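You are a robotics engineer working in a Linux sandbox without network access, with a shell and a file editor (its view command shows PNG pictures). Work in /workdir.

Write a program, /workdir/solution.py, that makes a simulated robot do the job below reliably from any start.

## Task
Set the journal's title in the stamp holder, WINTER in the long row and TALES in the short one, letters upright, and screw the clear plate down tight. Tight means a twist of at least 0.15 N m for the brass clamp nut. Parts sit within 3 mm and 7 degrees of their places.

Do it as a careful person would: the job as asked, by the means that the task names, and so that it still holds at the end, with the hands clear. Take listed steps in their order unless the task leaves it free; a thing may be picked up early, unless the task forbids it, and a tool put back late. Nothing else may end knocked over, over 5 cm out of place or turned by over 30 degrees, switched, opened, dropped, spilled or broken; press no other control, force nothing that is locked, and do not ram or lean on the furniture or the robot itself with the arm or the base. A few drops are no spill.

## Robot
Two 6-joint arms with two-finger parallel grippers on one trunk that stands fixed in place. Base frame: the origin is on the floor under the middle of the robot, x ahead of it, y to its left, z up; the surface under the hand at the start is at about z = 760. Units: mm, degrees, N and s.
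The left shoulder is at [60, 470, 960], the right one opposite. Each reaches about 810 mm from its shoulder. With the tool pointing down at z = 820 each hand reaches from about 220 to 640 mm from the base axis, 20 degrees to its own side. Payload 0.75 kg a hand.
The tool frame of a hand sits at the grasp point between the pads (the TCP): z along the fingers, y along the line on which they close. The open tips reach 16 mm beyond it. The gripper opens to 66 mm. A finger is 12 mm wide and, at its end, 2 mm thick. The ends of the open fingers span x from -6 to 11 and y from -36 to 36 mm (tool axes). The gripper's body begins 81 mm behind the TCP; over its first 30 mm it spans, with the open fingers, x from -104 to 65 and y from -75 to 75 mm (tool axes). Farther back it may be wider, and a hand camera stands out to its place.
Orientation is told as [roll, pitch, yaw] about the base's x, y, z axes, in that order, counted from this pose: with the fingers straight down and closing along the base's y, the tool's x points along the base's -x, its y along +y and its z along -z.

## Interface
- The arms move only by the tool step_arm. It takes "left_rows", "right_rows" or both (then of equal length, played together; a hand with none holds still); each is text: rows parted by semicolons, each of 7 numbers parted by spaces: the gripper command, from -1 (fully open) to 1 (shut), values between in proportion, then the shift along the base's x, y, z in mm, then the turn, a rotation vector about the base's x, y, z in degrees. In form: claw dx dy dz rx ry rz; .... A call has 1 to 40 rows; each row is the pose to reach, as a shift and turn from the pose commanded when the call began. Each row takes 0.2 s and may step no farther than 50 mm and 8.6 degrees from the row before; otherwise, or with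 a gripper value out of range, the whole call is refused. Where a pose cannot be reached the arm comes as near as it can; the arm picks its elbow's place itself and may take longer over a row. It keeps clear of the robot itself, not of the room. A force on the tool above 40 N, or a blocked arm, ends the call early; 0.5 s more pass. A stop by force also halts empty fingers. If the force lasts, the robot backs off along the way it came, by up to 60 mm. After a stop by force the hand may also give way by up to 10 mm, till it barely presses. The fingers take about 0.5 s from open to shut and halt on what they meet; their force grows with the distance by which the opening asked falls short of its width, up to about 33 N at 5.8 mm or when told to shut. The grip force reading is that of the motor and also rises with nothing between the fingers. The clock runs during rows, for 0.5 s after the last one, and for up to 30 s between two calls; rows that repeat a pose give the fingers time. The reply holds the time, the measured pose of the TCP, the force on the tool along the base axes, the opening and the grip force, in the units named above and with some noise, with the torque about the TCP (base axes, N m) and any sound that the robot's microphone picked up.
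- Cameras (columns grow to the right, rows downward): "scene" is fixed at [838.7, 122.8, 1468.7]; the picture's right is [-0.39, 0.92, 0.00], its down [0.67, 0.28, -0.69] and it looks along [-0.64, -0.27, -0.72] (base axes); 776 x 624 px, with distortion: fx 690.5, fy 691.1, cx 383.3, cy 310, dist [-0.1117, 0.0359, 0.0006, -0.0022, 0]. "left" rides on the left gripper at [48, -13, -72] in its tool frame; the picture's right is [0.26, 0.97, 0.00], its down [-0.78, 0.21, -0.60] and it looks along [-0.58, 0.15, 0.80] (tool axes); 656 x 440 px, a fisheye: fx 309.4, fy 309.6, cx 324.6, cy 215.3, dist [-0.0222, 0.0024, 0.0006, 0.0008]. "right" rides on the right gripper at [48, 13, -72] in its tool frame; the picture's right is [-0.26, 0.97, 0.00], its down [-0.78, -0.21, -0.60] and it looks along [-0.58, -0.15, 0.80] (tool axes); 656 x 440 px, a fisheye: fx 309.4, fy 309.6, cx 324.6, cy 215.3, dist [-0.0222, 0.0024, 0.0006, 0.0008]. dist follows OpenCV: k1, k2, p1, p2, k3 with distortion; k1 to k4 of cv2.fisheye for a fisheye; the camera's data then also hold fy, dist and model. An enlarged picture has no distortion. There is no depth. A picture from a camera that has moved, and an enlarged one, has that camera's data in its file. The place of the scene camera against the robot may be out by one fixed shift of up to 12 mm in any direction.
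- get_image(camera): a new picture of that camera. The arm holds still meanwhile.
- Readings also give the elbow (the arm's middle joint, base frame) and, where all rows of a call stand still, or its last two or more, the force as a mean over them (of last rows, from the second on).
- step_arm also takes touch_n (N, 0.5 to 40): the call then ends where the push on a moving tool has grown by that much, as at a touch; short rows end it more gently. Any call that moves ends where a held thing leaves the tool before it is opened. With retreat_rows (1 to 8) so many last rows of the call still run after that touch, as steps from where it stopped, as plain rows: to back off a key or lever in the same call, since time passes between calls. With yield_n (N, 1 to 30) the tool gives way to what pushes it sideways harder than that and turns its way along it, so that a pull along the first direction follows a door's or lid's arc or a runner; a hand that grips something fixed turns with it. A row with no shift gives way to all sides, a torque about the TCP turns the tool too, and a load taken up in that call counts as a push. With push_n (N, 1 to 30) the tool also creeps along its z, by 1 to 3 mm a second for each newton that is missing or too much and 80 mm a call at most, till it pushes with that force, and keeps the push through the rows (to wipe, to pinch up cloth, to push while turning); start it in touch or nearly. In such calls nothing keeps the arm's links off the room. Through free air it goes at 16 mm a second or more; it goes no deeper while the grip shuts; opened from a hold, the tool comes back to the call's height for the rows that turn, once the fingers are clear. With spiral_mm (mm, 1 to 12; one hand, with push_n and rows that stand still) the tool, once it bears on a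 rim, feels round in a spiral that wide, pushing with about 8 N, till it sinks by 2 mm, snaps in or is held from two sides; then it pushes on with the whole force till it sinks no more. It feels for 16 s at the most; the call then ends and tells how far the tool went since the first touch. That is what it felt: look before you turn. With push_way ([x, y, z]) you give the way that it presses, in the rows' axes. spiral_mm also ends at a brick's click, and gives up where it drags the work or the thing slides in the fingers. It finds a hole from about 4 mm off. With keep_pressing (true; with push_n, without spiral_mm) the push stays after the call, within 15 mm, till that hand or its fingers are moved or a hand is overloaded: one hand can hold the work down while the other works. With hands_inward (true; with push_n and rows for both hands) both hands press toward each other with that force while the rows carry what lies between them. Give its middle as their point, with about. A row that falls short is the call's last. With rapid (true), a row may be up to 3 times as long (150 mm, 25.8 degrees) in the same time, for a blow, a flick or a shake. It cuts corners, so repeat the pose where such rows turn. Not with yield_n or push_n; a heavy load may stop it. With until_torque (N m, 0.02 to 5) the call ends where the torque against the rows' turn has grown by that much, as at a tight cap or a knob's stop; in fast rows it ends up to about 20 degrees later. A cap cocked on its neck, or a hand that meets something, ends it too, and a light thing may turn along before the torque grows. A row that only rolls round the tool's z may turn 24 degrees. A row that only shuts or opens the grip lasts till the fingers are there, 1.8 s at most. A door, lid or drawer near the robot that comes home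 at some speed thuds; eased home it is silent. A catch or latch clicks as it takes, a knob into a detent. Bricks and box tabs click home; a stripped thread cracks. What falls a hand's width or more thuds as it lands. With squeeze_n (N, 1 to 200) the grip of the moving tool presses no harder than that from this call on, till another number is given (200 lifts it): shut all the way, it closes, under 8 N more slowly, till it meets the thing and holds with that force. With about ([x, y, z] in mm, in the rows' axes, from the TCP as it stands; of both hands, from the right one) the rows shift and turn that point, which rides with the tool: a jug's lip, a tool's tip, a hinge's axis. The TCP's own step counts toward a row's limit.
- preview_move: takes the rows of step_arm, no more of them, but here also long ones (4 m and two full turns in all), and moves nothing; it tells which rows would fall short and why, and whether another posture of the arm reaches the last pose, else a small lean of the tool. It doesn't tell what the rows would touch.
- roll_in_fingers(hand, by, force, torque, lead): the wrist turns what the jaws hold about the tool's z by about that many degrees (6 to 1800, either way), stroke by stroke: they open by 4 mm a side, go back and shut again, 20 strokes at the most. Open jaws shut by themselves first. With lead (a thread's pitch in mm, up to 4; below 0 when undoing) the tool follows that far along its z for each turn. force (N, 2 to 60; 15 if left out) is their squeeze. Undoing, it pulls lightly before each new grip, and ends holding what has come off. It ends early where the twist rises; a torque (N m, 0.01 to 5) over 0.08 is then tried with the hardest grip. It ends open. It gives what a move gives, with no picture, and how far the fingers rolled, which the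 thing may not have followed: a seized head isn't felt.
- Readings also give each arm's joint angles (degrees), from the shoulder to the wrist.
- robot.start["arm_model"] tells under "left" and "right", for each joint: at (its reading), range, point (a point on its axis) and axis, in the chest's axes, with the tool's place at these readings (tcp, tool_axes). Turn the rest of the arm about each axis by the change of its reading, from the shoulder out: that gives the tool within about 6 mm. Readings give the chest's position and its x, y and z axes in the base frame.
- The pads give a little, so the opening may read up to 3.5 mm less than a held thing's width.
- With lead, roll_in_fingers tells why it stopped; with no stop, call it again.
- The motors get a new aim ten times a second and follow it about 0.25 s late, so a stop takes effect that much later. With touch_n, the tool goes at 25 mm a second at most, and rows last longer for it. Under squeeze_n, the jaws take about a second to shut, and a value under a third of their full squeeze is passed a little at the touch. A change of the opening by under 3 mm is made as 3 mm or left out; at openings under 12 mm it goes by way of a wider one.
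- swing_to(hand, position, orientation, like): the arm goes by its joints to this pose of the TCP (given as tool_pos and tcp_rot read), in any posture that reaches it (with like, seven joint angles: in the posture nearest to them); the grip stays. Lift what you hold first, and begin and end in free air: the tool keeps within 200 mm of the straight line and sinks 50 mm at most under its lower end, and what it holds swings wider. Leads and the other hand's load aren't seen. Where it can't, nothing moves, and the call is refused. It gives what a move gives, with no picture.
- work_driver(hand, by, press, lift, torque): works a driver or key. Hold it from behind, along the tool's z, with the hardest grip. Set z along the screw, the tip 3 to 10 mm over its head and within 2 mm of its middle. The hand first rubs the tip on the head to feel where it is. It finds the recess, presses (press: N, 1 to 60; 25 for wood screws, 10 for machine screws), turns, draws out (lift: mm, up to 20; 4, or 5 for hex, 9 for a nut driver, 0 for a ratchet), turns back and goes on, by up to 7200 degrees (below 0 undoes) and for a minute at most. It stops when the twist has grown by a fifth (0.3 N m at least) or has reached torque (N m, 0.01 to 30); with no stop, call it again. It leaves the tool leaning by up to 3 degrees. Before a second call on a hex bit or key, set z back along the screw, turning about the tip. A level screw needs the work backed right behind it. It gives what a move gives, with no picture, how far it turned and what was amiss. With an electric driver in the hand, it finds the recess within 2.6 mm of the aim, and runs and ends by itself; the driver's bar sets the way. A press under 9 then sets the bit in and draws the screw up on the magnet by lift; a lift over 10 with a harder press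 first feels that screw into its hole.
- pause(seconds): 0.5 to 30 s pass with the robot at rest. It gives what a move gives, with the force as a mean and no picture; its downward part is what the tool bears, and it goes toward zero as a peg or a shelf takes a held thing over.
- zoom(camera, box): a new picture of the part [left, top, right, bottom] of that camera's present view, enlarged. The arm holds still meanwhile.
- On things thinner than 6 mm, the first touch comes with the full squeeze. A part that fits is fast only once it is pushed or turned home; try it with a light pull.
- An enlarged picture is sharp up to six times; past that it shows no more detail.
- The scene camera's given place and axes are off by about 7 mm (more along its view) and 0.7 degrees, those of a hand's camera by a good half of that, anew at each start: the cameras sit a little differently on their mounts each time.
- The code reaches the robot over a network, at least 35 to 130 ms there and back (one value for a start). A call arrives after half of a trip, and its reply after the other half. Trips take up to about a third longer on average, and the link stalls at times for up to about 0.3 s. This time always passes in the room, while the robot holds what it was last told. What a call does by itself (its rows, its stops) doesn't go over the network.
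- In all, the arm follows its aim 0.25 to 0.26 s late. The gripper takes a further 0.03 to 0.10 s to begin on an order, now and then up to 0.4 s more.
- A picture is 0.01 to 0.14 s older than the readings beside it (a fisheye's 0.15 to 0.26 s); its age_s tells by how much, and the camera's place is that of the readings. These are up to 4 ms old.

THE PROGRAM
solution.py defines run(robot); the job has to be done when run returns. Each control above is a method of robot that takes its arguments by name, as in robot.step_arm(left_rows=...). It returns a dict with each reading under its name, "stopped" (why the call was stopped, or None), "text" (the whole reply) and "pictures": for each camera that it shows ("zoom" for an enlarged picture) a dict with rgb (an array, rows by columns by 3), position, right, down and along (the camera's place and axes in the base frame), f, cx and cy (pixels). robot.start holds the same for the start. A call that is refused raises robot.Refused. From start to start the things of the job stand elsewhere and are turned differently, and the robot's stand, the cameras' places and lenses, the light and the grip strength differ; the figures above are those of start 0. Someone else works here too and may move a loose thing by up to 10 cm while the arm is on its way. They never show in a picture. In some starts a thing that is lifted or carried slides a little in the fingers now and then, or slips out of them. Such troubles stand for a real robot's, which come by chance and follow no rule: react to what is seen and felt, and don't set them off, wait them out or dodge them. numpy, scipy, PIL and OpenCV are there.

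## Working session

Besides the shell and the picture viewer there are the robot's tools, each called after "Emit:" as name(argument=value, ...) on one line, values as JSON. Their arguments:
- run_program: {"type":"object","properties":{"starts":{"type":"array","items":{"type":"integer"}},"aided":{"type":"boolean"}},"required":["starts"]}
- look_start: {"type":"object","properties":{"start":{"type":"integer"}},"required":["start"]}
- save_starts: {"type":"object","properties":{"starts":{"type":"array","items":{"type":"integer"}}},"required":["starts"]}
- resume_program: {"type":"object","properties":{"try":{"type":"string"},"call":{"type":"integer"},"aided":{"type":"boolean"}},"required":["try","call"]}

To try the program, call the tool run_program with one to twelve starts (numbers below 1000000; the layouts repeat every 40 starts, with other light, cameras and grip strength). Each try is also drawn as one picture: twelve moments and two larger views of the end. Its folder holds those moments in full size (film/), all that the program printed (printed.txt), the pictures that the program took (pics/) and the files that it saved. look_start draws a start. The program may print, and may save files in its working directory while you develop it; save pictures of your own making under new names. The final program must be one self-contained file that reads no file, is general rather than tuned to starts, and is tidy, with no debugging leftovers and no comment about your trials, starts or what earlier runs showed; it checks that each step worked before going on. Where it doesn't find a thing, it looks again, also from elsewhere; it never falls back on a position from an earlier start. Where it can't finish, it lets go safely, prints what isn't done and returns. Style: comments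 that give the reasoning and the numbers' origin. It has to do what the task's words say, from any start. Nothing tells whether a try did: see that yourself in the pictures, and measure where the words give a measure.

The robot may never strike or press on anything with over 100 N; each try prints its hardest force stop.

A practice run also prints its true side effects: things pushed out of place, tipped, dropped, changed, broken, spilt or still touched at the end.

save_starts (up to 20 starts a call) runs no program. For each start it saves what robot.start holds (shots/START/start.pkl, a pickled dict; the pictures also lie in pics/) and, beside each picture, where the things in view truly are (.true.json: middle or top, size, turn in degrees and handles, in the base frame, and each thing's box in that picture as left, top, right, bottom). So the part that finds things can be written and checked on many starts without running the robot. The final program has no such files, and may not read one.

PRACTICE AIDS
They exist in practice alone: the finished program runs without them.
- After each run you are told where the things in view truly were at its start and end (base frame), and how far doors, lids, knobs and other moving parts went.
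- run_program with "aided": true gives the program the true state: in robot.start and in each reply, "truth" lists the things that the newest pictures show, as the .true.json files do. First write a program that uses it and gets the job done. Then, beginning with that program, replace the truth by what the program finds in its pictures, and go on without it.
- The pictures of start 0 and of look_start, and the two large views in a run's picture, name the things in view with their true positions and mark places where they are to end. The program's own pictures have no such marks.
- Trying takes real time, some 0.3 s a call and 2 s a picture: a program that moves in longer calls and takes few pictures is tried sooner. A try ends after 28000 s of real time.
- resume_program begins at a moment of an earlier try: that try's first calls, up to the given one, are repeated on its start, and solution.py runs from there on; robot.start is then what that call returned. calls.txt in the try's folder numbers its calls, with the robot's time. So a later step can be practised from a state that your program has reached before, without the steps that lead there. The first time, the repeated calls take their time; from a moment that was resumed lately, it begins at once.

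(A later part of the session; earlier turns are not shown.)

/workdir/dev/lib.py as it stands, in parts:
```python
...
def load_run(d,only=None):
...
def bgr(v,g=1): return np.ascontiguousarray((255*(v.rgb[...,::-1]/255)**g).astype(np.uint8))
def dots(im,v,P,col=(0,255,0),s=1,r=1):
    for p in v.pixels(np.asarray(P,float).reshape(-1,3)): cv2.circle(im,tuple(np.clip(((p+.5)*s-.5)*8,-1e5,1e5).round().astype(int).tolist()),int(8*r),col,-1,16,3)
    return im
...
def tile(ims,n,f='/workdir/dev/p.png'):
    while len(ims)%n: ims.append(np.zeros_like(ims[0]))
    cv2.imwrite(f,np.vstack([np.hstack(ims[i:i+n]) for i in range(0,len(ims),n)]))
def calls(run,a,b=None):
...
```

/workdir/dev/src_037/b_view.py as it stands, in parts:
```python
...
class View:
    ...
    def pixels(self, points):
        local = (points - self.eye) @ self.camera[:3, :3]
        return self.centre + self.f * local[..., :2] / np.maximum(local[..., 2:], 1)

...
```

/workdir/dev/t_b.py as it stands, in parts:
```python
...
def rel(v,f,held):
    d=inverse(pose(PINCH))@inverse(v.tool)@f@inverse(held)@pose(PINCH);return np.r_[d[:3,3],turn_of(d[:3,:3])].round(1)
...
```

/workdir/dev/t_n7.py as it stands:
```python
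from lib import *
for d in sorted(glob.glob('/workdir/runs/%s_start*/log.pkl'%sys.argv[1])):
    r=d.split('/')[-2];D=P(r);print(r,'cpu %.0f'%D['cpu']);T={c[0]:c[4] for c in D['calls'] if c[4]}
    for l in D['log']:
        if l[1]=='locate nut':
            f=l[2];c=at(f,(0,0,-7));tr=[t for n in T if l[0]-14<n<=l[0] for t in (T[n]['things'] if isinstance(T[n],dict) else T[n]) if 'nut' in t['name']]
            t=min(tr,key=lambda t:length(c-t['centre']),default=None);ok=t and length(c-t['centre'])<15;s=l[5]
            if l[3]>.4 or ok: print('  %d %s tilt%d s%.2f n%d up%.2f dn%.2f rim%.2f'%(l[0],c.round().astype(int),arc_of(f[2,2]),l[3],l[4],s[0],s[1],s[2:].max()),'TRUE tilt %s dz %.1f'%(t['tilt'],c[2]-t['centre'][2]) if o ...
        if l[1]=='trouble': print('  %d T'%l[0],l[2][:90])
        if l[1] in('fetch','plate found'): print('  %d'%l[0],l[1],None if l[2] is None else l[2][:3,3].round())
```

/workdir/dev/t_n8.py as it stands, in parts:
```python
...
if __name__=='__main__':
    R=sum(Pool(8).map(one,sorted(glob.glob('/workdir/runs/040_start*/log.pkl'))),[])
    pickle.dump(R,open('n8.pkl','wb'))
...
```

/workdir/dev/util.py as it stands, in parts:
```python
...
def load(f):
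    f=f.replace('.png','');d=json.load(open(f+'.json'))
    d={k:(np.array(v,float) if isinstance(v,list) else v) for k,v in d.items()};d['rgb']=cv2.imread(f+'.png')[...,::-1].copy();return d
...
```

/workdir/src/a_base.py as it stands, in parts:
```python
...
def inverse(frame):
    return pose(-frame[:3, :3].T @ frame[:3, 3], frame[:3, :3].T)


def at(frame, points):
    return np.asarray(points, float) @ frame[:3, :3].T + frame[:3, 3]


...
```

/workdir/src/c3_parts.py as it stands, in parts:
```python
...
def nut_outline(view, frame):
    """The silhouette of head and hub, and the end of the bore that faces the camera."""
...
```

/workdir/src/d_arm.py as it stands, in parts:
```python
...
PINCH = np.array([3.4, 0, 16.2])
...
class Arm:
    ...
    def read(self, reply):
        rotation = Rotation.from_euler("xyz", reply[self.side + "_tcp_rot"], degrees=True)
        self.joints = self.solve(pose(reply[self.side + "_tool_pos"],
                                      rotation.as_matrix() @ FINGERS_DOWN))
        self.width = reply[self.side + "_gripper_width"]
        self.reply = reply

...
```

Emit:
run_program(starts=[402,406,411,415,428,433], aided=true)

```text
start 402: the program ran to its end; ended at 1348 s after 544 calls; force stops 0; side effects: none; picture: runs/041_start402/film.png
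truly, at the start (base frame, mm): letter a stamp middle [412.0, 162.0, 787.0], turned -85.0 degrees; letter e stamp middle [417.0, 94.0, 787.0], turned -85.0 degrees; letter e stamp middle [420.0, 60.0, 787.0], turned -85.0 degrees; letter i stamp middle [366.0, 158.0, 787.0], turned -85.0 degrees; letter l stamp middle [475.0, 52.0, 781.0], turned -162.0 degrees; letter n stamp middle [372.0, 91.0, 787.0], turned -85.0 degrees; letter r stamp middle [320.0, 155.0, 787.0], turned -85.0 degrees; letter s stamp middle [323.0, 121.0, 787.0], turned -85.0 degrees; letter t stamp middle [326.0, 87.0, 787.0], turned -85.0 degrees; letter t stamp middle [328.0, 53.0, 787.0], turned -85.0 degrees; letter w stamp middle [318.0, -12.0, 781.0], turned 8.0 degrees; clear clamp plate middle [387.0, -356.0, 779.0], turned -88.0 degrees; brass clamp nut middle [460.0, -359.0, 767.0], turned -91.0 degrees; brass clamp nut middle [317.0, -443.0, 775.0], turned 80.0 degrees; stamp holder middle [440.0, -140.0, 793.0], turned -90.0 degrees; letter o stamp middle [374.0, 57.0, 787.0], turned -85.0 degrees
truly, at the end (base frame, mm): letter a stamp middle [412.0, 162.0, 787.0], turned -85.0 degrees; letter e stamp middle [417.0, 94.0, 787.0], turned -85.0 degrees; letter e stamp middle [420.0, 60.0, 787.0], turned -85.0 degrees; letter i stamp middle [366.0, 158.0, 787.0], turned -85.0 degrees; letter l stamp middle [475.0, 52.0, 781.0], turned -162.0 degrees; letter n stamp middle [372.0, 91.0, 787.0], turned -85.0 degrees; letter r stamp middle [320.0, 155.0, 787.0], turned -85.0 degrees; letter s stamp middle [323.0, 121.0, 787.0], turned -85.0 degrees; letter t stamp middle [326.0, 87.0, 787.0], turned -85.0 degrees; letter t stamp middle [328.0, 53.0, 787.0], turned -85.0 degrees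; letter w stamp middle [318.0, -12.0, 781.0], turned 8.0 degrees; clear clamp plate middle [387.0, -356.0, 779.0], turned -88.0 degrees; brass clamp nut middle [460.0, -359.0, 767.0], turned -91.0 degrees; brass clamp nut middle [283.0, -515.0, 771.0], turned 30.0 degrees; small parts board middle [359.0, -357.0, 768.0], turned -88.0 degrees; journal cover middle [582.0, -585.0, 799.0], turned to -0.0 degrees (shut 0.0, open 192.0)
truly, parts that move: journal cover turns from 0 (shut) to 192 (open) degrees: -0 at the start, -0 to -0 on the way, -0 at the end; third journal page turns from 0 (shut) to 178 (open) degrees: -0 at the start, -0 to -0 on the way, -0 at the end; front leaf of the bethlehem card turns from 0 (shut) to 180 (open) degrees: -0 at the start, -0 to -0 on the way, -0 at the end; front leaf of the blue best-wishes card turns from 0 (shut) to 180 (open) degrees: -0 at the start, -0 to -0 on the way, -0 at the end; first journal page turns from 0 (shut) to 178 (open) degrees: -0 at the start, -0 to -0 on the way, -0 at the end; front leaf of the gold-bordered star card turns from 0 (shut) to 180 (open) degrees: -0 at the start, -0 to -0 on the way, -0 at the end
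[1, 1]
T a nut is not where it should be
T no tumble
T a nut is not where it should be
[3, 86]

start 406: the program ran to its end; ended at 1167 s after 471 calls; force stops 0; side effects: none; picture: runs/041_start406/film.png
truly, at the start (base frame, mm): letter a stamp middle [416.0, 153.0, 787.0], turned -90.0 degrees; letter e stamp middle [416.0, 85.0, 787.0], turned -90.0 degrees; letter e stamp middle [416.0, 51.0, 787.0], turned -90.0 degrees; letter i stamp middle [460.0, 72.0, 781.0], turned -97.0 degrees; letter l stamp middle [370.0, 119.0, 787.0], turned -90.0 degrees; letter n stamp middle [370.0, 85.0, 787.0], turned -90.0 degrees; letter r stamp middle [324.0, 153.0, 787.0], turned -90.0 degrees; letter s stamp middle [324.0, 119.0, 787.0], turned -90.0 degrees; letter t stamp middle [324.0, 85.0, 787.0], turned -90.0 degrees; letter t stamp middle [493.0, 54.0, 781.0], turned 75.0 degrees; letter w stamp middle [294.0, 175.0, 781.0], turned -98.0 degrees; clear clamp plate middle [387.0, -381.0, 779.0], turned -95.0 degrees; brass clamp nut middle [325.0, -340.0, 775.0], turned -95.0 degrees; brass clamp nut middle [319.0, -410.0, 775.0], turned -95.0 degrees; letter d stamp middle [416.0, 119.0, 787.0], turned -90.0 degrees; letter o stamp middle [370.0, 51.0, 787.0], turned -90.0 degrees
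truly, at the end (base frame, mm): letter a stamp middle [416.0, 153.0, 787.0], turned -90.0 degrees; letter e stamp middle [416.0, 85.0, 787.0], turned -90.0 degrees; letter e stamp middle [416.0, 51.0, 787.0], turned -90.0 degrees; letter i stamp middle [460.0, 72.0, 781.0], turned -97.0 degrees; letter l stamp middle [370.0, 119.0, 787.0], turned -90.0 degrees; letter n stamp middle [370.0, 85.0, 787.0], turned -90.0 degrees; letter r stamp middle [324.0, 153.0, 787.0], turned -90.0 degrees; letter s stamp middle [324.0, 119.0, 787.0], turned -90.0 degrees; letter t stamp middle [324.0, 85.0, 787.0], turned -90.0 degrees; letter t stamp middle [493.0, 54.0, 781.0], turned 75.0 degrees; letter w stamp middle [294.0, 175.0, 781.0], turned -98.0 degrees; clear clamp plate middle [388.0, -381.0, 779.0], turned -95.0 degrees; brass clamp nut middle [559.0, -302.0, 771.0], turned 117.0 degrees; brass clamp nut middle [329.0, -518.0, 771.0], turned 151.0 degrees; front leaf of the blue best-wishes card middle [740.0, -406.0, 763.0], turned to -0.0 degrees (shut 0.0, open 180.0); front leaf of the birthday card middle [754.0, -393.0, 765.0], turned to -0.0 degrees (shut 0.0, open 180.0)
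truly, parts that move: journal cover turns from 0 (shut) to 192 (open) degrees: -0 at the start, -0 to -0 on the way, -0 at the end; third journal page turns from 0 (shut) to 178 (open) degrees: -0 at the start, -0 to -0 on the way, -0 at the end; front leaf of the bethlehem card turns from 0 (shut) to 180 (open) degrees: -0 at the start, -0 to -0 on the way, -0 at the end; front leaf of the blue best-wishes card turns from 0 (shut) to 180 (open) degrees: -0 at the start, -0 to -0 on the way, -0 at the end; front leaf of the birthday card turns from 0 (shut) to 180 (open) degrees: -0 at the start, -0 to -0 on the way, -0 at the end
[2, 4]
made 91 T the right arm did not get there: stopped in row 10
T no tumble
[88]

start 411: the program ran to its end; ended at 1184 s after 472 calls; force stops 0; side effects: none; picture: runs/041_start411/film.png
truly, at the start (base frame, mm): letter a stamp middle [416.0, 153.0, 787.0], turned -90.0 degrees; letter e stamp middle [449.0, 102.0, 781.0], turned -132.0 degrees; letter e stamp middle [476.0, 58.0, 781.0], turned 51.0 degrees; letter i stamp middle [370.0, 153.0, 787.0], turned -90.0 degrees; letter l stamp middle [370.0, 119.0, 787.0], turned -90.0 degrees; letter n stamp middle [370.0, 85.0, 787.0], turned -90.0 degrees; letter r stamp middle [324.0, 153.0, 787.0], turned -90.0 degrees; letter s stamp middle [324.0, 119.0, 787.0], turned -90.0 degrees; letter t stamp middle [324.0, 85.0, 787.0], turned -90.0 degrees; letter t stamp middle [324.0, 51.0, 787.0], turned -90.0 degrees; letter w stamp middle [324.0, 17.0, 787.0], turned -90.0 degrees; clear clamp plate middle [363.0, -375.0, 779.0], turned -69.0 degrees; brass clamp nut middle [466.0, -342.0, 767.0], turned 75.0 degrees; brass clamp nut middle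 [474.0, -422.0, 767.0], turned -31.0 degrees; letter d stamp middle [416.0, 119.0, 787.0], turned -90.0 degrees; letter o stamp middle [370.0, 51.0, 787.0], turned -90.0 degrees
truly, at the end (base frame, mm): letter a stamp middle [416.0, 153.0, 787.0], turned -90.0 degrees; letter e stamp middle [449.0, 102.0, 781.0], turned -132.0 degrees; letter e stamp middle [476.0, 58.0, 781.0], turned 51.0 degrees; letter i stamp middle [370.0, 153.0, 787.0], turned -90.0 degrees; letter l stamp middle [370.0, 119.0, 787.0], turned -90.0 degrees; letter n stamp middle [370.0, 85.0, 787.0], turned -90.0 degrees; letter r stamp middle [324.0, 153.0, 787.0], turned -90.0 degrees; letter s stamp middle [324.0, 119.0, 787.0], turned -90.0 degrees; letter t stamp middle [324.0, 85.0, 787.0], turned -90.0 degrees; letter t stamp middle [324.0, 51.0, 787.0], turned -90.0 degrees; letter w stamp middle [324.0, 17.0, 787.0], turned -90.0 degrees; clear clamp plate middle [363.0, -375.0, 779.0], turned -69.0 degrees; brass clamp nut middle [466.0, -342.0, 767.0], turned 75.0 degrees; brass clamp nut middle [474.0, -422.0, 767.0], turned -31.0 degrees; yellow bookmark string middle [699.0, -520.0, 768.0]; front leaf of the blue best-wishes card middle [740.0, -405.0, 763.0], turned to -0.0 degrees (shut 0.0, open 180.0)
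truly, parts that move: journal cover turns from 0 (shut) to 192 (open) degrees: -0 at the start, -0 to -0 on the way, -0 at the end; third journal page turns from 0 (shut) to 178 (open) degrees: -0 at the start, -0 to -0 on the way, -0 at the end; front leaf of the bethlehem card turns from 0 (shut) to 180 (open) degrees: -0 at the start, -0 to -0 on the way, -0 at the end; flap of the cream envelope turns from 0 (shut) to 180 (open) degrees: 0.3 at the start, 0.3 to 0.3 on the way, 0.3 at the end; front leaf of the blue best-wishes card turns from 0 (shut) to 180 (open) degrees: -0 at the start, -0 to -0 on the way, -0 at the end; front leaf of the gold-bordered star card turns from 0 (shut) to 180 (open) degrees: -0 at the start, -0 to -0 on the way, -0 at the end
[6]
T no tumble
T no tumble
T no tumble
[6]

start 415: the program ran to its end; ended at 1178 s after 478 calls; force stops 0; side effects: none; picture: runs/041_start415/film.png
truly, at the start (base frame, mm): letter a stamp middle [411.0, 153.0, 787.0], turned -92.0 degrees; letter e stamp middle [409.0, 85.0, 787.0], turned -92.0 degrees; letter e stamp middle [485.0, 71.0, 781.0], turned 25.0 degrees; letter i stamp middle [365.0, 154.0, 787.0], turned -92.0 degrees; letter l stamp middle [364.0, 120.0, 787.0], turned -92.0 degrees; letter n stamp middle [363.0, 86.0, 787.0], turned -92.0 degrees; letter r stamp middle [319.0, 155.0, 787.0], turned -92.0 degrees; letter s stamp middle [318.0, 121.0, 787.0], turned -92.0 degrees; letter t stamp middle [317.0, 87.0, 787.0], turned -92.0 degrees; letter t stamp middle [316.0, 53.0, 787.0], turned -92.0 degrees; letter w stamp middle [315.0, 19.0, 787.0], turned -92.0 degrees; clear clamp plate middle [387.0, -381.0, 779.0], turned -94.0 degrees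; brass clamp nut middle [323.0, -342.0, 775.0], turned -94.0 degrees; brass clamp nut middle [467.0, -412.0, 767.0], turned 13.0 degrees; stamp holder middle [440.0, -140.0, 793.0], turned -90.0 degrees; letter d stamp middle [410.0, 119.0, 787.0], turned -92.0 degrees
truly, at the end (base frame, mm): letter a stamp middle [411.0, 153.0, 787.0], turned -92.0 degrees; letter e stamp middle [409.0, 85.0, 787.0], turned -92.0 degrees; letter e stamp middle [485.0, 71.0, 781.0], turned 25.0 degrees; letter i stamp middle [365.0, 154.0, 787.0], turned -92.0 degrees; letter l stamp middle [364.0, 120.0, 787.0], turned -92.0 degrees; letter n stamp middle [363.0, 86.0, 787.0], turned -92.0 degrees; letter r stamp middle [319.0, 155.0, 787.0], turned -92.0 degrees; letter s stamp middle [318.0, 121.0, 787.0], turned -92.0 degrees; letter t stamp middle [317.0, 87.0, 787.0], turned -92.0 degrees; letter t stamp middle [316.0, 53.0, 787.0], turned -92.0 degrees; letter w stamp middle [315.0, 19.0, 787.0], turned -92.0 degrees; clear clamp plate middle [387.0, -381.0, 779.0], turned -94.0 degrees; brass clamp nut middle [301.0, -36.0, 767.0], turned 71.0 degrees; brass clamp nut middle [467.0, -412.0, 767.0], turned 13.0 degrees; front leaf of the gold-bordered star card middle [735.0, -232.0, 768.0], turned to -0.0 degrees (shut 0.0, open 180.0); gold-bordered star card middle [735.0, -232.0, 768.0], turned -87.0 degrees
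truly, parts that move: journal cover turns from 0 (shut) to 192 (open) degrees: -0 at the start, -0 to -0 on the way, -0 at the end; third journal page turns from 0 (shut) to 178 (open) degrees: -0 at the start, -0 to -0 on the way, -0 at the end; front leaf of the bethlehem card turns from 0 (shut) to 180 (open) degrees: -0 at the start, -0 to -0 on the way, -0 at the end; front leaf of the blue best-wishes card turns from 0 (shut) to 180 (open) degrees: -0 at the start, -0 to -0 on the way, -0 at the end; front leaf of the birthday card turns from 0 (shut) to 180 (open) degrees: -0 at the start, -0 to -0 on the way, -0 at the end; front leaf of the gold-bordered star card turns from 0 (shut) to 180 (open) degrees: -0 at the start, -0 to -0 on the way, -0 at the end
[1, 6]
made 88 lost
T a nut is not where it should be
T a nut is not where it should be
[3]

start 428: the program ran to its end; ended at 933 s after 381 calls; force stops 0; side effects: none; picture: runs/041_start428/film.png
truly, at the start (base frame, mm): letter a stamp middle [516.0, 153.0, 787.0], turned -90.0 degrees; letter e stamp middle [547.0, 152.0, 781.0], turned 3.0 degrees; letter e stamp middle [594.0, 59.0, 781.0], turned -58.0 degrees; letter i stamp middle [470.0, 153.0, 787.0], turned -90.0 degrees; letter l stamp middle [470.0, 119.0, 787.0], turned -90.0 degrees; letter n stamp middle [556.0, 65.0, 781.0], turned 66.0 degrees; letter r stamp middle [424.0, 153.0, 787.0], turned -90.0 degrees; letter s stamp middle [424.0, 119.0, 787.0], turned -90.0 degrees; letter t stamp middle [424.0, 85.0, 787.0], turned -90.0 degrees; letter t stamp middle [424.0, 51.0, 787.0], turned -90.0 degrees; letter w stamp middle [424.0, 17.0, 787.0], turned -90.0 degrees; clear clamp plate middle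 [472.0, -368.0, 779.0], turned -90.0 degrees; brass clamp nut middle [404.0, -451.0, 775.0], turned 137.0 degrees; brass clamp nut middle [547.0, -408.0, 767.0], turned 116.0 degrees; letter o stamp middle [470.0, 51.0, 787.0], turned -90.0 degrees; letter stand middle [470.0, 85.0, 768.0], turned -90.0 degrees
truly, at the end (base frame, mm): letter a stamp middle [516.0, 153.0, 787.0], turned -90.0 degrees; letter e stamp middle [547.0, 152.0, 781.0], turned 3.0 degrees; letter e stamp middle [594.0, 59.0, 781.0], turned -58.0 degrees; letter i stamp middle [470.0, 153.0, 787.0], turned -90.0 degrees; letter l stamp middle [470.0, 119.0, 787.0], turned -90.0 degrees; letter n stamp middle [556.0, 65.0, 781.0], turned 66.0 degrees; letter r stamp middle [424.0, 153.0, 787.0], turned -90.0 degrees; letter s stamp middle [424.0, 119.0, 787.0], turned -90.0 degrees; letter t stamp middle [424.0, 85.0, 787.0], turned -90.0 degrees; letter t stamp middle [424.0, 51.0, 787.0], turned -90.0 degrees; letter w stamp middle [424.0, 17.0, 787.0], turned -90.0 degrees; clear clamp plate middle [472.0, -368.0, 779.0], turned -90.0 degrees; brass clamp nut middle [489.0, -521.0, 771.0], turned -31.0 degrees; brass clamp nut middle [547.0, -408.0, 767.0], turned 116.0 degrees; small parts board middle [444.0, -368.0, 768.0], turned -90.0 degrees; journal cover middle [682.0, -585.0, 799.0], turned to -0.0 degrees (shut 0.0, open 192.0)
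truly, parts that move: journal cover turns from 0 (shut) to 192 (open) degrees: -0 at the start, -0 to -0 on the way, -0 at the end
[2, 6]
lost
T a nut is not where it should be
T a nut is not where it should be
[]

start 433: the program ran to its end; ended at 1500 s after 612 calls; force stops 0; side effects: none; picture: runs/041_start433/film.png
truly, at the start (base frame, mm): letter a stamp middle [416.0, 203.0, 787.0], turned -90.0 degrees; letter e stamp middle [469.0, 132.0, 781.0], turned -101.0 degrees; letter e stamp middle [461.0, 105.0, 781.0], turned 92.0 degrees; letter i stamp middle [370.0, 203.0, 787.0], turned -90.0 degrees; letter l stamp middle [446.0, 211.0, 781.0], turned 71.0 degrees; letter n stamp middle [370.0, 135.0, 787.0], turned -90.0 degrees; letter r stamp middle [324.0, 203.0, 787.0], turned -90.0 degrees; letter s stamp middle [324.0, 169.0, 787.0], turned -90.0 degrees; letter t stamp middle [500.0, 114.0, 781.0], turned -40.0 degrees; letter t stamp middle [324.0, 101.0, 787.0], turned -90.0 degrees; letter w stamp middle [349.0, -19.0, 781.0], turned -24.0 degrees; clear clamp plate middle [393.0, -320.0, 779.0], turned -88.0 degrees; brass clamp nut middle [474.0, -328.0, 767.0], turned -157.0 degrees; brass clamp nut middle [309.0, -307.0, 775.0], turned -31.0 degrees; letter o stamp middle [370.0, 101.0, 787.0], turned -90.0 degrees; letter d stamp middle [416.0, 169.0, 787.0], turned -90.0 degrees
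truly, at the end (base frame, mm): letter a stamp middle [416.0, 203.0, 787.0], turned -90.0 degrees; letter e stamp middle [469.0, 132.0, 781.0], turned -101.0 degrees; letter e stamp middle [461.0, 105.0, 781.0], turned 92.0 degrees; letter i stamp middle [370.0, 203.0, 787.0], turned -90.0 degrees; letter l stamp middle [446.0, 211.0, 781.0], turned 71.0 degrees; letter n stamp middle [370.0, 135.0, 787.0], turned -90.0 degrees; letter r stamp middle [324.0, 203.0, 787.0], turned -90.0 degrees; letter s stamp middle [324.0, 169.0, 787.0], turned -90.0 degrees; letter t stamp middle [500.0, 114.0, 781.0], turned -40.0 degrees; letter t stamp middle [324.0, 101.0, 787.0], turned -90.0 degrees; letter w stamp middle [349.0, -19.0, 781.0], turned -24.0 degrees; clear clamp plate middle [393.0, -320.0, 779.0], turned -88.0 degrees; brass clamp nut middle [346.0, -502.0, 771.0], turned 180.0 degrees; brass clamp nut middle [308.0, -70.0, 771.0], turned 0.0 degrees; small parts board middle [365.0, -321.0, 768.0], turned -88.0 degrees; journal cover middle [582.0, -535.0, 799.0], turned to -0.0 degrees (shut 0.0, open 192.0)
truly, parts that move: journal cover turns from 0 (shut) to 192 (open) degrees: -0 at the start, -0 to -0 on the way, -0 at the end; front leaf of the bethlehem card turns from 0 (shut) to 180 (open) degrees: -0 at the start, -0 to -0 on the way, -0 at the end; front leaf of the blue best-wishes card turns from 0 (shut) to 180 (open) degrees: -0 at the start, -0 to -0 on the way, -0 at the end; front leaf of the birthday card turns from 0 (shut) to 180 (open) degrees: -0 at the start, -0 to -0 on the way, -0 at the end; front leaf of the gold-bordered star card turns from 0 (shut) to 180 (open) degrees: -0 at the start, -0 to -0 on the way, -0 at the end
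[3, 1]
made 91 -> 88 T the fingers shut to 20 mm, not to 24
T no tumble
T no tumble
[86, 87]
```

```bash
cd /workdir/dev; cp solution_037.py ../solution.py; sed -i "s/if l\[1\] in('fetch','plate found')/if l[1] in('fetch','tumble','plate found')/" t_n7.py; python3 t_n7.py 041 | grep -v "FALSE" ; python3 t_n7.py 041 | grep FALSE | awk '{print $0}' | sort -k7 | tail -5
```

```text
041_start402 cpu 60
  93 [ 452 -360  766] tilt1 s0.86 n176 up0.73 dn0.45 rim0.40 TRUE tilt 0 dz -1.3
  113 [ 309 -443  775] tilt1 s0.91 n207 up0.86 dn0.58 rim0.43 TRUE tilt 0 dz 0.1
  136 tumble [ 331. -152.  772.]
  139 T a nut is not where it should be
  230 [ 327 -419  776] tilt2 s0.90 n203 up0.85 dn0.55 rim0.44 TRUE tilt 0 dz 0.5
  240 [ 452 -360  766] tilt3 s0.85 n165 up0.69 dn0.44 rim0.42 TRUE tilt 0 dz -1.5
  251 tumble [ 274. -524.  772.]
  283 [ 275 -516  771] tilt91 s0.77 n100 up0.38 dn0.31 rim0.58 TRUE tilt 90 dz 0.1
  283 T no tumble
  385 [ 452 -359  766] tilt6 s0.81 n167 up0.70 dn0.46 rim0.40 TRUE tilt 0 dz -1.0
  407 [ 275 -515  771] tilt92 s0.66 n106 up0.39 dn0.35 rim0.62 TRUE tilt 90 dz 0.0
  419 tumble [288. -77. 772.]
  422 T a nut is not where it should be
  512 [ 452 -359  766] tilt3 s0.85 n188 up0.78 dn0.50 rim0.44 TRUE tilt 0 dz -1.1
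  522 [ 275 -515  771] tilt93 s0.70 n112 up0.34 dn0.35 rim0.66 TRUE tilt 90 dz 0.2
  544 [ 275 -516  772] tilt86 s0.80 n93 up0.35 dn0.37 rim0.65 TRUE tilt 90 dz 0.9
041_start406 cpu 56
  104 [ 323 -340  776] tilt2 s0.88 n187 up0.78 dn0.53 rim0.44 TRUE tilt 0 dz 0.7
  114 [ 317 -410  776] tilt4 s0.84 n167 up0.70 dn0.54 rim0.41 TRUE tilt 0 dz 0.7
  137 tumble [ 510. -300.  772.]
  171 [ 518 -293  771] tilt91 s0.86 n116 up0.34 dn0.35 rim0.68 TRUE tilt 90 dz -0.3
  171 fetch [ 514. -299.  772.]
  181 T the right arm did not get there: stopped in row 10 (right hand): the held thing left the t
  271 [ 317 -410  775] tilt3 s0.88 n171 up0.71 dn0.55 rim0.43 TRUE tilt 0 dz -0.1
  293 [ 558 -300  767] tilt1 s0.30 n67 up0.29 dn0.22 rim0.28 TRUE tilt 90 dz -3.8
  293 tumble [ 318. -524.  772.]
  326 [ 326 -518  773] tilt87 s0.80 n116 up0.33 dn0.32 rim0.67 TRUE tilt 90 dz 1.5
  326 T no tumble
  417 [ 326 -518  771] tilt91 s0.67 n97 up0.33 dn0.29 rim0.57 TRUE tilt 90 dz 0.1
  448 [ 558 -303  772] tilt88 s0.79 n121 up0.29 dn0.24 rim0.70 TRUE tilt 90 dz 0.8
041_start411 cpu 57
  104 [ 469 -341  769] tilt7 s0.72 n152 up0.66 dn0.50 rim0.40 TRUE tilt 0 dz 2.0
  114 [ 477 -422  768] tilt6 s0.74 n154 up0.66 dn0.44 rim0.41 TRUE tilt 0 dz 1.2
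  126 T no tumble
  216 [ 478 -421  769] tilt7 s0.72 n166 up0.69 dn0.45 rim0.42 TRUE tilt 0 dz 2.1
  226 [ 469 -341  769] tilt7 s0.76 n167 up0.72 dn0.51 rim0.44 TRUE tilt 0 dz 1.6
  238 T no tumble
  340 [ 477 -422  769] tilt6 s0.70 n163 up0.68 dn0.46 rim0.41 TRUE tilt 0 dz 1.9
  350 [ 468 -342  767] tilt1 s0.84 n153 up0.64 dn0.53 rim0.42 TRUE tilt 0 dz 0.3
  360 T no tumble
  450 [ 477 -422  768] tilt6 s0.74 n160 up0.67 dn0.48 rim0.42 TRUE tilt 0 dz 1.2
  461 [ 469 -342  769] tilt8 s0.72 n165 up0.69 dn0.51 rim0.44 TRUE tilt 0 dz 2.0
041_start415 cpu 53
  103 [ 327 -344  775] tilt1 s0.88 n211 up0.88 dn0.60 rim0.50 TRUE tilt 0 dz -0.1
  113 [ 471 -414  767] tilt6 s0.80 n183 up0.76 dn0.59 rim0.44 TRUE tilt 0 dz -0.1
  148 tumble [304. -77. 772.]
  182 [301 -67 772] tilt88 s0.81 n118 up0.34 dn0.35 rim0.72 TRUE tilt 90 dz 0.7
  182 fetch [301. -74. 772.]
  215 [305 -38 767] tilt5 s0.71 n158 up0.66 dn0.50 rim0.45 TRUE tilt 0 dz 0.3
  215 tumble [288. -93. 772.]
  218 T a nut is not where it should be
  308 [305 -38 767] tilt7 s0.68 n149 up0.64 dn0.54 rim0.43 TRUE tilt 0 dz 0.1
  319 [ 471 -414  766] tilt5 s0.82 n168 up0.70 dn0.56 rim0.42 TRUE tilt 0 dz -1.0
  330 tumble [ 320. -541.  772.]
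  333 T a nut is not where it should be
  424 [ 471 -414  766] tilt3 s0.84 n187 up0.78 dn0.55 rim0.43 TRUE tilt 0 dz -0.7
  435 [305 -38 767] tilt6 s0.66 n159 up0.66 dn0.49 rim0.44 TRUE tilt 0 dz 0.2
041_start428 cpu 42
  96 [ 411 -449  776] tilt2 s0.90 n197 up0.82 dn0.57 rim0.45 TRUE tilt 0 dz 0.6
  106 [ 554 -405  767] tilt6 s0.75 n170 up0.71 dn0.49 rim0.42 TRUE tilt 0 dz 0.4
  118 tumble [ 494. -524.  772.]
  156 [ 496 -518  771] tilt91 s0.70 n99 up0.36 dn0.28 rim0.58 TRUE tilt 90 dz 0.5
  156 tumble [ 462. -572.  772.]
  159 T a nut is not where it should be
  251 [ 554 -405  768] tilt6 s0.75 n164 up0.71 dn0.53 rim0.42 TRUE tilt 0 dz 0.7
  262 [ 496 -519  771] tilt90 s0.64 n101 up0.21 dn0.28 rim0.59 TRUE tilt 90 dz -0.2
  262 tumble [400. -77. 772.]
  265 T a nut is not where it should be
  359 [ 496 -519  771] tilt90 s0.57 n92 up0.25 dn0.35 rim0.54 TRUE tilt 90 dz 0.3
  381 [ 555 -406  769] tilt9 s0.70 n165 up0.69 dn0.50 rim0.43 TRUE tilt 0 dz 1.8
041_start433 cpu 73
  94 [ 471 -329  766] tilt3 s0.85 n182 up0.76 dn0.52 rim0.42 TRUE tilt 0 dz -0.8
  104 [ 305 -307  775] tilt1 s0.89 n189 up0.79 dn0.60 rim0.46 TRUE tilt 0 dz -0.5
  126 tumble [ 498. -220.  772.]
  160 [ 495 -212  772] tilt91 s0.79 n108 up0.30 dn0.42 rim0.63 TRUE tilt 90 dz 0.8
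  160 fetch [ 498. -218.  772.]
  192 [305 -70 772] tilt88 s0.80 n121 up0.34 dn0.35 rim0.72 TRUE tilt 90 dz 0.9
  192 fetch [305. -77. 772.]
  200 T the fingers shut to 20 mm, not to 24
  302 [ 471 -329  767] tilt6 s0.76 n172 up0.72 dn0.51 rim0.43 TRUE tilt 0 dz 0.4
  312 [305 -70 773] tilt85 s0.84 n113 up0.34 dn0.37 rim0.66 TRUE tilt 90 dz 1.8
  334 T no tumble
  436 [ 470 -329  767] tilt1 s0.86 n170 up0.71 dn0.53 rim0.42 TRUE tilt 0 dz -0.1
  446 [305 -70 773] tilt86 s0.79 n114 up0.33 dn0.38 rim0.67 TRUE tilt 90 dz 1.8
  458 tumble [ 336. -509.  772.]
  490 [ 341 -502  772] tilt88 s0.80 n120 up0.34 dn0.37 rim0.72 TRUE tilt 90 dz 1.2
  490 T no tumble
  602 [305 -70 773] tilt86 s0.84 n113 up0.33 dn0.32 rim0.66 TRUE tilt 90 dz 1.6
  612 [ 341 -502  773] tilt87 s0.81 n113 up0.30 dn0.35 rim0.66 TRUE tilt 90 dz 1.9
  330 [ 646 -433  765] tilt173 s0.56 n118 up0.46 dn0.49 rim0.43 FALSE
  425 [ 613 -631  793] tilt89 s0.57 n66 up0.12 dn0.10 rim0.39 FALSE
  419 [ 634 -430  766] tilt83 s0.62 n81 up0.47 dn0.46 rim0.49 FALSE
  534 [ 634 -430  767] tilt81 s0.68 n99 up0.46 dn0.45 rim0.60 FALSE
  125 [ 633 -430  767] tilt83 s0.71 n94 up0.43 dn0.48 rim0.57 FALSE
```

```bash
cd /workdir/dev; grep -n "def nuts_in" -A22 src_037/c3_parts.py; grep -n "nuts_in" src_037/*.py; sed -i "s#'/workdir/runs/040_start\*/log.pkl'#'/workdir/runs/04[01]_start*/log.pkl'#; s/Pool(8)/Pool(2)/" t_n8.py; python3 t_n8.py | cut -c1-150; cat > t_n9.py <<'E'
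from lib import *
ims=[]
for r,call in [('041_start411',104),('041_start428',359),('041_start402',125),('041_start415',435),('041_start406',293)]:
    D,A,V=load_run(r,lambda i,p:'find_nut' in p['extra']['who'] and call-14<p['extra']['call']<=call)
    f=[l[2] for l in D['log'] if l[1]=='locate nut' and l[0]==call][0]
    for v in V[-3:]:
        c=v.pixels(at(f,[(0,0,-7)]))[0].astype(int);s=2;im=cv2.resize(bgr(v,.8),None,fx=s,fy=s,interpolation=cv2.INTER_CUBIC);dots(im,v,at(f,nut_outline(v,f)[:,:3]),s=s)
        c=np.clip(c*s,140,656*s-140);ims.append(im[c[1]-140:c[1]+140,c[0]-140:c[0]+140])
tile(ims,3)
E
python3 t_n9.py
```

```text
65:def nuts_in(view):
66-    """The nuts in a view, as (None, pose, merit)."""
67-    found, scale = [], view.f / (view.eye[2] - TABLE)
68-    brass = cv2.GaussianBlur(view.channels[YELLOW], (0, 0), 0.7 * scale) > view.arm.cast[YELLOW] + 0.2
69-    for pixels in view.blobs(brass, 150 * scale ** 2):
70-        # The top's size tells roughly how far away it is: it measures 2.7 in truth.
71-        middle, size = ink_moments(view.on_level(pixels, TABLE + 16))
72-        for distance in (2.7 / size, 1):
73-            guess = pose(view.eye + (middle - view.eye) * distance)
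74-            frame, share, count = fit([view], guess, nut_edges, (6, 6, 8, 0.1, 0.1, 0.1), (4, 2, 1, 0.6))
75-            if share > 0.55 and count > 35:
76-                # Its distance is uncertain, but it cannot be sunk into the table.
77-                nearer = min(1, (view.eye[2] - TABLE - NUT_THICK) / (view.eye[2] - frame[2, 3]))
78-                found.append((None, pose(view.eye + (frame[:3, 3] - view.eye) * nearer), count))
79-                break
80-    return found
81-
82-
83-def merged(sightings, spacing):
84-    """One (letter, pose) per thing: the best sighting, at the mean place of those near it."""
85-    things = []
86-    for letter, frame, _ in sorted(sightings, key=lambda sighting: -sighting[2]):
87-        if all(apart(frame, other) > spacing for _, other in things):
src_037/c3_parts.py:65:def nuts_in(view):
src_037/f_job.py:78:        self.nuts = [frame for _, frame in merged([found for view in views for found in nuts_in(view)], 20)
src_037/f_job.py:402:                for guess in [near] + [frame for _, frame, _ in nuts_in(view)]]
True 128
  428 156 [ 496 -518  771] 91 0.70 99 [0.6  0.64 0.54] [0. 0. 0.] [0.67 0.7  0.79]
  428 359 [ 496 -519  771] 90 0.57 92 [0.58 0.65 0.55] [0. 0. 0.] [0.57 0.59 0.57]
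  428 262 [ 496 -519  771] 90 0.64 101 [0.61 0.65 0.53] [0. 0. 0.] [0.64 0.67 0.64]
  406 417 [ 326 -518  771] 91 0.67 97 [0.52 0.73 0.58] [0. 0. 0.] [0.8  0.67 0.65]
  406 326 [ 326 -518  773] 87 0.80 116 [0.55 0.68 0.62] [0. 0. 0.] [0.84 0.5  0.8 ]
  406 448 [ 558 -303  772] 88 0.79 121 [0.62 0.65 0.59] [0. 0. 0.] [0.81 0.79 0.57]
  362 261 [ 453 -358  765] 3 0.82 198 [0.62 0.66 0.63] [0. 0. 0.] [0.85 0.95 0.85]
  362 418 [ 452 -358  765] 0 0.75 181 [0.62 0.65 0.65] [0. 0. 0.] [0.94 0.91 0.94]
  362 94 [ 452 -359  765] 4 0.70 169 [0.63 0.66 0.63] [0. 0. 0.] [0.89 0.93 0.85]
  363 697 [279  14 767] 2 0.76 183 [0.66 0.64 0.63] [0. 0. 0.] [0.86 0.82 0.88]
  363 431 [277  17 766] 2 0.82 198 [0.66 0.64 0.64] [0. 0. 0.] [0.84 0.8  0.91]
  363 571 [279  14 766] 0 0.83 200 [0.66 0.66 0.63] [0. 0. 0.] [0.85 0.94 0.88]
  363 503 [279  14 765] 1 0.85 204 [0.67 0.66 0.63] [0. 0. 0.] [0.86 0.9  0.95]
  363 466 [278 -80 765] 4 0.85 204 [0.68 0.66 0.65] [0. 0. 0.] [0.91 0.84 0.85]
  single-view share range [0.57 0.7  0.85 0.94 0.97]
False 37
  393 425 [ 640 -378  768] 85 0.46 77 [0.93 0.86 0.95] [0.07 0.02 0.09] [0.7  0.25 0.66]
  402 419 [ 634 -430  766] 83 0.62 81 [0.93 0.91 0.87] [0.09 0.11 0.02] [0.62 0.68 0.33]
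  402 125 [ 633 -430  767] 83 0.71 94 [0.92 0.92 0.88] [0.12 0.12 0.03] [0.71 0.75 0.39]
  402 534 [ 634 -430  767] 81 0.68 99 [0.91 0.92 0.88] [0.11 0.12 0.03] [0.68 0.69 0.39]
  362 149 [ 634 -429  768] 80 0.61 102 [0.91 0.91 0.85] [0.11 0.11 0.01] [0.8  0.72 0.43]
  362 283 [ 634 -429  766] 80 0.59 97 [0.91 0.92 0.87] [0.12 0.12 0.01] [0.71 0.75 0.44]
  433 114 [ 613 -631  794] 87 0.50 73 [0.98 0.96 0.93] [0.17 0.18 0.16] [0.56 0.49 0.5 ]
  433 425 [ 613 -631  793] 89 0.57 66 [0.98 0.95 0.89] [0.18 0.2  0.18] [0.57 0.59 0.45]
  375 282 [ 646 -428  762] 92 0.52 89 [0.88 0.88 0.89] [0.15 0.16 0.14] [0.54 0.53 0.53]
  375 763 [ 646 -429  762] 92 0.53 90 [0.88 0.88 0.89] [0.15 0.16 0.15] [0.54 0.53 0.55]
  371 566 [ 644 -431  762] 10 0.50 121 [0.66 0.66 0.68] [0.05 0.05 0.04] [0.56 0.45 0.44]
  363 114 [ 638 -538  761] 7 0.56 129 [0.67 0.67 0.69] [0.05 0.07 0.04] [0.53 0.54 0.47]
  375 148 [ 645 -432  759] 9 0.48 115 [0.67 0.66 0.68] [0.04 0.06 0.05] [0.54 0.47 0.51]
  366 431 [ 640 -433  761] 11 0.52 124 [0.66 0.65 0.68] [0.05 0.05 0.04] [0.56 0.54 0.51]
  single-view share range [0.   0.45 0.53 0.71 0.72]
```

View /workdir/dev/p.png

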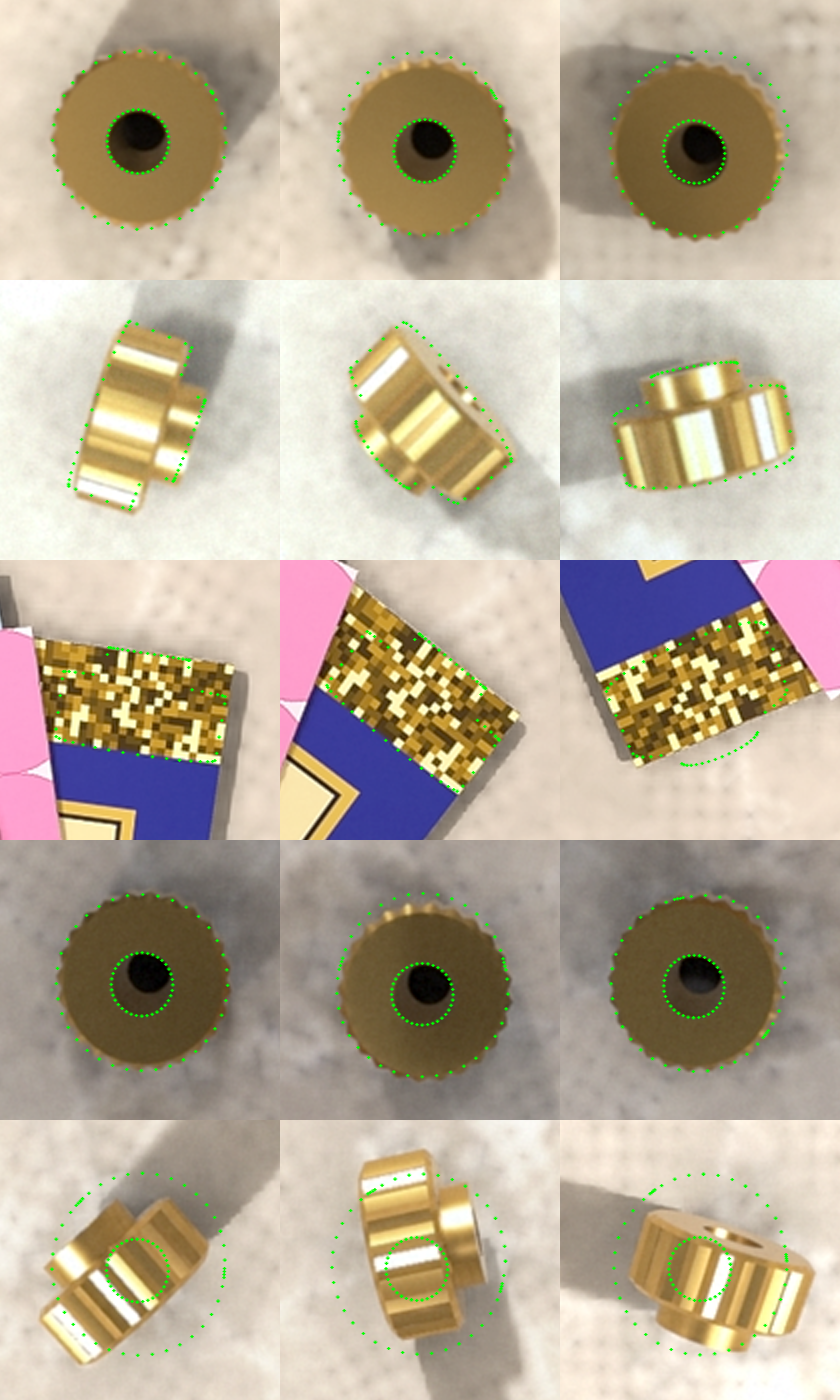

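```bash
cd /workdir/dev; python3 - <<'E'
import pickle,numpy as np
R=pickle.load(open('n8.pkl','rb'))
print('true around',np.sort([r[8].mean() for r in R if r[0] and r[5]>.45])[-6:].round(3))
print('false around',[(r[1],r[2],r[3],r[6],round(r[5],2),r[8].mean().round(3)) for r in sorted([r for r in R if not r[0] and r[6]>50],key=lambda r:r[8].mean())[:6]])
E
python3 - <<'E'
from lib import *
for r,a,b in(('041_start433',193,200),('041_start406',172,182),('041_start415',183,204)):
    print(r);calls(r,a,b);D,A,_=load_run(r,lambda i,p:False)
    f=[l[2] for l in D['log'] if l[1]=='fetch' and l[0]<=a][-1]
    for c in D['calls']:
        if a<=c[0]<=b and c[5][:2]==['grip','shut']:
            A['right'].read(c[2]);T=A['right'].tool;print('pinch in nut frame',at(inverse(f)@T,PINCH),'world rel. middle',at(T,PINCH)-at(f,(0,0,-5)),'z axis',(inverse(f)@T)[:3,2],'y world',T[:3,1],'nut mid z',at(f,(0,0,-5))[2])
E
```

```text
true around [0. 0. 0. 0. 0. 0.]
false around [('362', 137, array([ 688, -587,  814]), np.int64(73), np.float64(0.42), np.float64(0.03)), ('366', 580, array([ 640, -433,  762]), np.int64(124), np.float64(0.52), np.float64(0.043)), ('371', 272, array([ 646, -432,  763]), np.int64(103), np.float64(0.43), np.float64(0.044)), ('406', 471, array([ 639, -431,  761]), np.int64(127), np.float64(0.52), np.float64(0.044)), ('366', 294, array([ 640, -432,  762]), np.int64(123), np.float64(0.51), np.float64(0.044)), ('366', 431, array([ 640, -433,  761]), np.int64(124), np.float64(0.52), np.float64(0.045))]
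041_start433
193 step 483.7 glide/travel/take_nut l [300.8 363.3 961.1] d[0.8 1.4 1.1] rot3.3 w66.0 F[-0.1, -0.1, 0.2] r [305.6 -73.8 825.9] d[ 0.3 -0.7  1.5] rot0.2 w50.1 F[0.7, -0.3, -0.6] 
194 step 485.1 grip/grip_on/take 
195 step 487.1 glide/settle/reach_down r [304.9 -74.2 803.9] d[-0.3 -1.2  0.6] rot0.2 w32.1 F[0.2, 2.0, -1.5] 
196 step 489.0 glide/settle/reach_down r [305.5 -73.3 803.6] d[ 0.3 -0.2  0.3] rot0.2 w32.1 F[-0.4, 0.1, -0.4] 
197 step 490.4 glide/lower/reach_down r [304.6 -73.6 796.7] d[-0.6 -0.5 -0.7] rot0.1 w32.1 F[-1.8, -2.5, -1.5] 
198 step 491.8 glide/lower/reach_down r [304.6 -73.3 790.8] d[-0.7 -0.2 -0.5] rot0.1 w32.1 F[0.0, 0.5, -1.1] 
199 step 492.9 glide/lower/reach_down r [305.3 -72.4 789.7] d[0.1 0.6 0.8] rot0.2 w32.1 F[1.1, 1.3, 0.1] 
200 step 494.3 grip/shut/grip_on r [305.4 -71.3 792.1] d[0.2 1.7 3.2] rot0.5 w19.5 F[-0.3, -0.4, 3.8] 
pinch in nut frame [-3.79  0.25 -8.71] world rel. middle [0.28 3.82 3.68] z axis [ 1.    0.   -0.01] y world [ 1.   -0.01  0.  ] nut mid z 772.1367527795337
041_start406
172 step 447.2 glide/travel/take_nut l [296.8 358.5 959.8] d[-3.2 -3.4 -0.2] rot3.0 w66.1 F[-0.1, -0.1, -0.1] r [ 515.7 -296.4  824.7] d[-0.  -0.5  0.4] rot0.2 w49.8 F[1.7, 1.9, -0.7] 
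173 step 448.6 grip/grip_on/take 
174 step 450.6 glide/settle/reach_down r [ 515.7 -296.6  803.3] d[-0.1 -0.7  0.1] rot0.1 w32.8 F[0.4, 0.5, -1.5] 
175 step 452.0 glide/lower/reach_down r [ 515.8 -296.5  797.7] d[ 0.1 -0.6  0.4] rot0.2 w32.8 F[-3.9, -1.4, -0.8] 
176 step 453.3 glide/lower/reach_down r [ 515.7 -296.7  791.4] d[ 0.  -0.7  0.2] rot0.2 w32.8 F[-2.0, -1.3, -1.3] 
177 step 454.5 glide/lower/reach_down r [ 516.1 -296.5  788.8] d[ 0.4 -0.6  0.7] rot0.2 w32.8 F[2.2, 0.8, -1.3] 
178 step 455.9 grip/shut/grip_on r [ 516.1 -296.2  789.1] d[ 0.4 -0.3  1. ] rot0.2 w22.1 F[0.7, 0.1, 0.3] 
179 step 458.0 glide/take/take_nut r [ 515.9 -295.7  809.9] d[ 0.2  0.2 -0.2] rot0.1 w21.8 F[-0.7, -0.5, -2.3] 
180 step 461.1 glide/travel/set_down r [ 470.8 -242.9  886.4] d[ 166.8 -201.5   67.3] rot22.9 w0.0 F[-2.5, -2.0, -1.1] stopped in row 10 (right hand): the held thing left the tool; the commanded pose is now the measured one
181 swin 461.9 swing/anchor/glide 
182 step 463.2 grip/let_go/withdraw r [ 470.7 -243.   886.6] d[-0.1 -0.1 -1.8] rot0.0 w10.1 F[3.0, 1.2, -1.3] 
pinch in nut frame [-0.88  0.52 -6.97] world rel. middle [1.39 1.45 0.93] z axis [ 1.  0. -0.] y world [ 0.88 -0.48  0.  ] nut mid z 772.1134801068097
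041_start415
183 step 462.9 glide/travel/take_nut l [305.8 360.5 960. ] d[ 5.8 -1.4 -0. ] rot1.7 w65.9 F[1.0, 0.3, -0.9] r [300.9 -80.7 818.2] d[-0.   0.1  0.7] rot0.3 w49.8 F[-1.5, -1.3, -0.6] 
184 step 464.3 grip/grip_on/take r [301.6 -79.7 818.7] d[0.7 1.1 1.2] rot0.4 w32.9 F[1.1, 0.1, -0.9] 
185 step 466.2 glide/settle/reach_down r [300.1 -80.3 797.4] d[-0.8  0.5  0.9] rot0.3 w32.9 F[-1.9, -0.5, -0.3] 
186 step 467.6 glide/lower/reach_down r [300.3 -80.9 790.9] d[-0.6 -0.1  0.4] rot0.2 w32.9 F[-1.8, -0.6, -1.0] 
187 step 468.9 glide/lower/reach_down r [300.5 -80.7 784.6] d[-0.4  0.1  0. ] rot0.2 w32.9 F[0.9, 1.2, -0.8] 
188 step 470.2 glide/lower/reach_down r [300.7 -80.6 781.4] d[-0.2  0.2 -0.1] rot0.2 w32.9 F[1.0, 1.5, -1.3] 
189 step 471.5 grip/shut/grip_on r [300.9 -80.6 781.5] d[-0.   0.2 -0. ] rot0.2 w22.8 F[-0.3, 1.0, 0.0] 
190 step 473.7 glide/take/take_nut r [301.1 -81.  801. ] d[ 0.2 -0.2 -2.5] rot0.5 w22.8 F[2.1, 1.8, -3.8] 
191 step 482.2 glide/travel/set_down r [304.4 -50.  885.8] d[ 0.4 -1.1 75.2] rot0.4 w22.8 F[-5.0, -5.8, 1.6] 
192 step 484.6 glide/travel/set_down r [303.8 -49.9 811.4] d[-0.2 -0.9  0.7] rot0.2 w22.8 F[0.7, 0.1, -0.1] 
193 swin 485.4 swing/renew_command/travel r [303.7 -49.9 811.4] d[-0.3 -0.9  0.8] rot0.2 w22.8 F[-1.5, -2.1, -0.2] 
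194 step 487.5 glide/set_down/fetch_nut r [304.8 -48.8 793.2] d[0.8 0.2 0.6] rot0.3 w22.8 F[0.8, 0.8, -1.1] 
195 step 488.7 glide/lower/set_down r [304.7 -49.  790.5] d[0.7 0.  0.9] rot0.3 w22.8 F[0.2, 0.0, -2.4] 
196 step 489.8 glide/lower/set_down r [304.3 -49.2 786.2] d[ 0.3 -0.2 -0.4] rot0.4 w22.8 F[-0.5, -0.6, -1.7] 
197 step 491.0 glide/lower/set_down r [304.1 -49.5 783.3] d[ 0.1 -0.5 -0.3] rot0.4 w22.8 F[-0.8, -1.3, -1.6] 
198 step 492.1 glide/lower/set_down r [304.3 -49.3 781.3] d[ 0.3 -0.3  0.7] rot0.4 w22.8 F[-1.3, -1.6, 0.0] 
199 step 493.3 glide/lower/set_down r [305.2 -48.4 781.2] d[1.2 0.6 3.6] rot0.6 w22.8 F[-0.1, -1.2, 0.3] 
200 step 494.4 glide/lower/set_down r [305.6 -47.3 780.8] d[1.6 1.7 6.2] rot0.9 w22.8 F[-2.6, -4.5, 5.3] 
201 step 495.6 glide/lower/set_down r [306.5 -46.  780.9] d[2.5 3.  8.3] rot1.0 w22.8 F[-1.4, -3.2, 6.7] 
202 step 496.4 lower/set_down/fetch_nut r [305.3 -46.9 781.1] d[1.3 2.1 0.7] rot0.7 w22.8 F[1.8, 3.0, -2.0] 
203 step 497.8 grip/let_go/fetch_nut r [304.3 -48.1 780.1] d[ 0.3  0.9 -0.3] rot0.2 w32.8 F[0.9, 1.4, -2.4] 
204 step 500.3 glide/let_go/fetch_nut r [303.6 -49.  816.1] d[-0.4 -0.1 -0.3] rot0.3 w32.8 F[1.2, 1.5, -2.1] 
pinch in nut frame [ 0.06 -0.03 -7.23] world rel. middle [ 0.01  2.23 -0.12] z axis [ 0.71  0.   -0.71] y world [ 1.   -0.02  0.  ] nut mid z 772.1323970558093
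```

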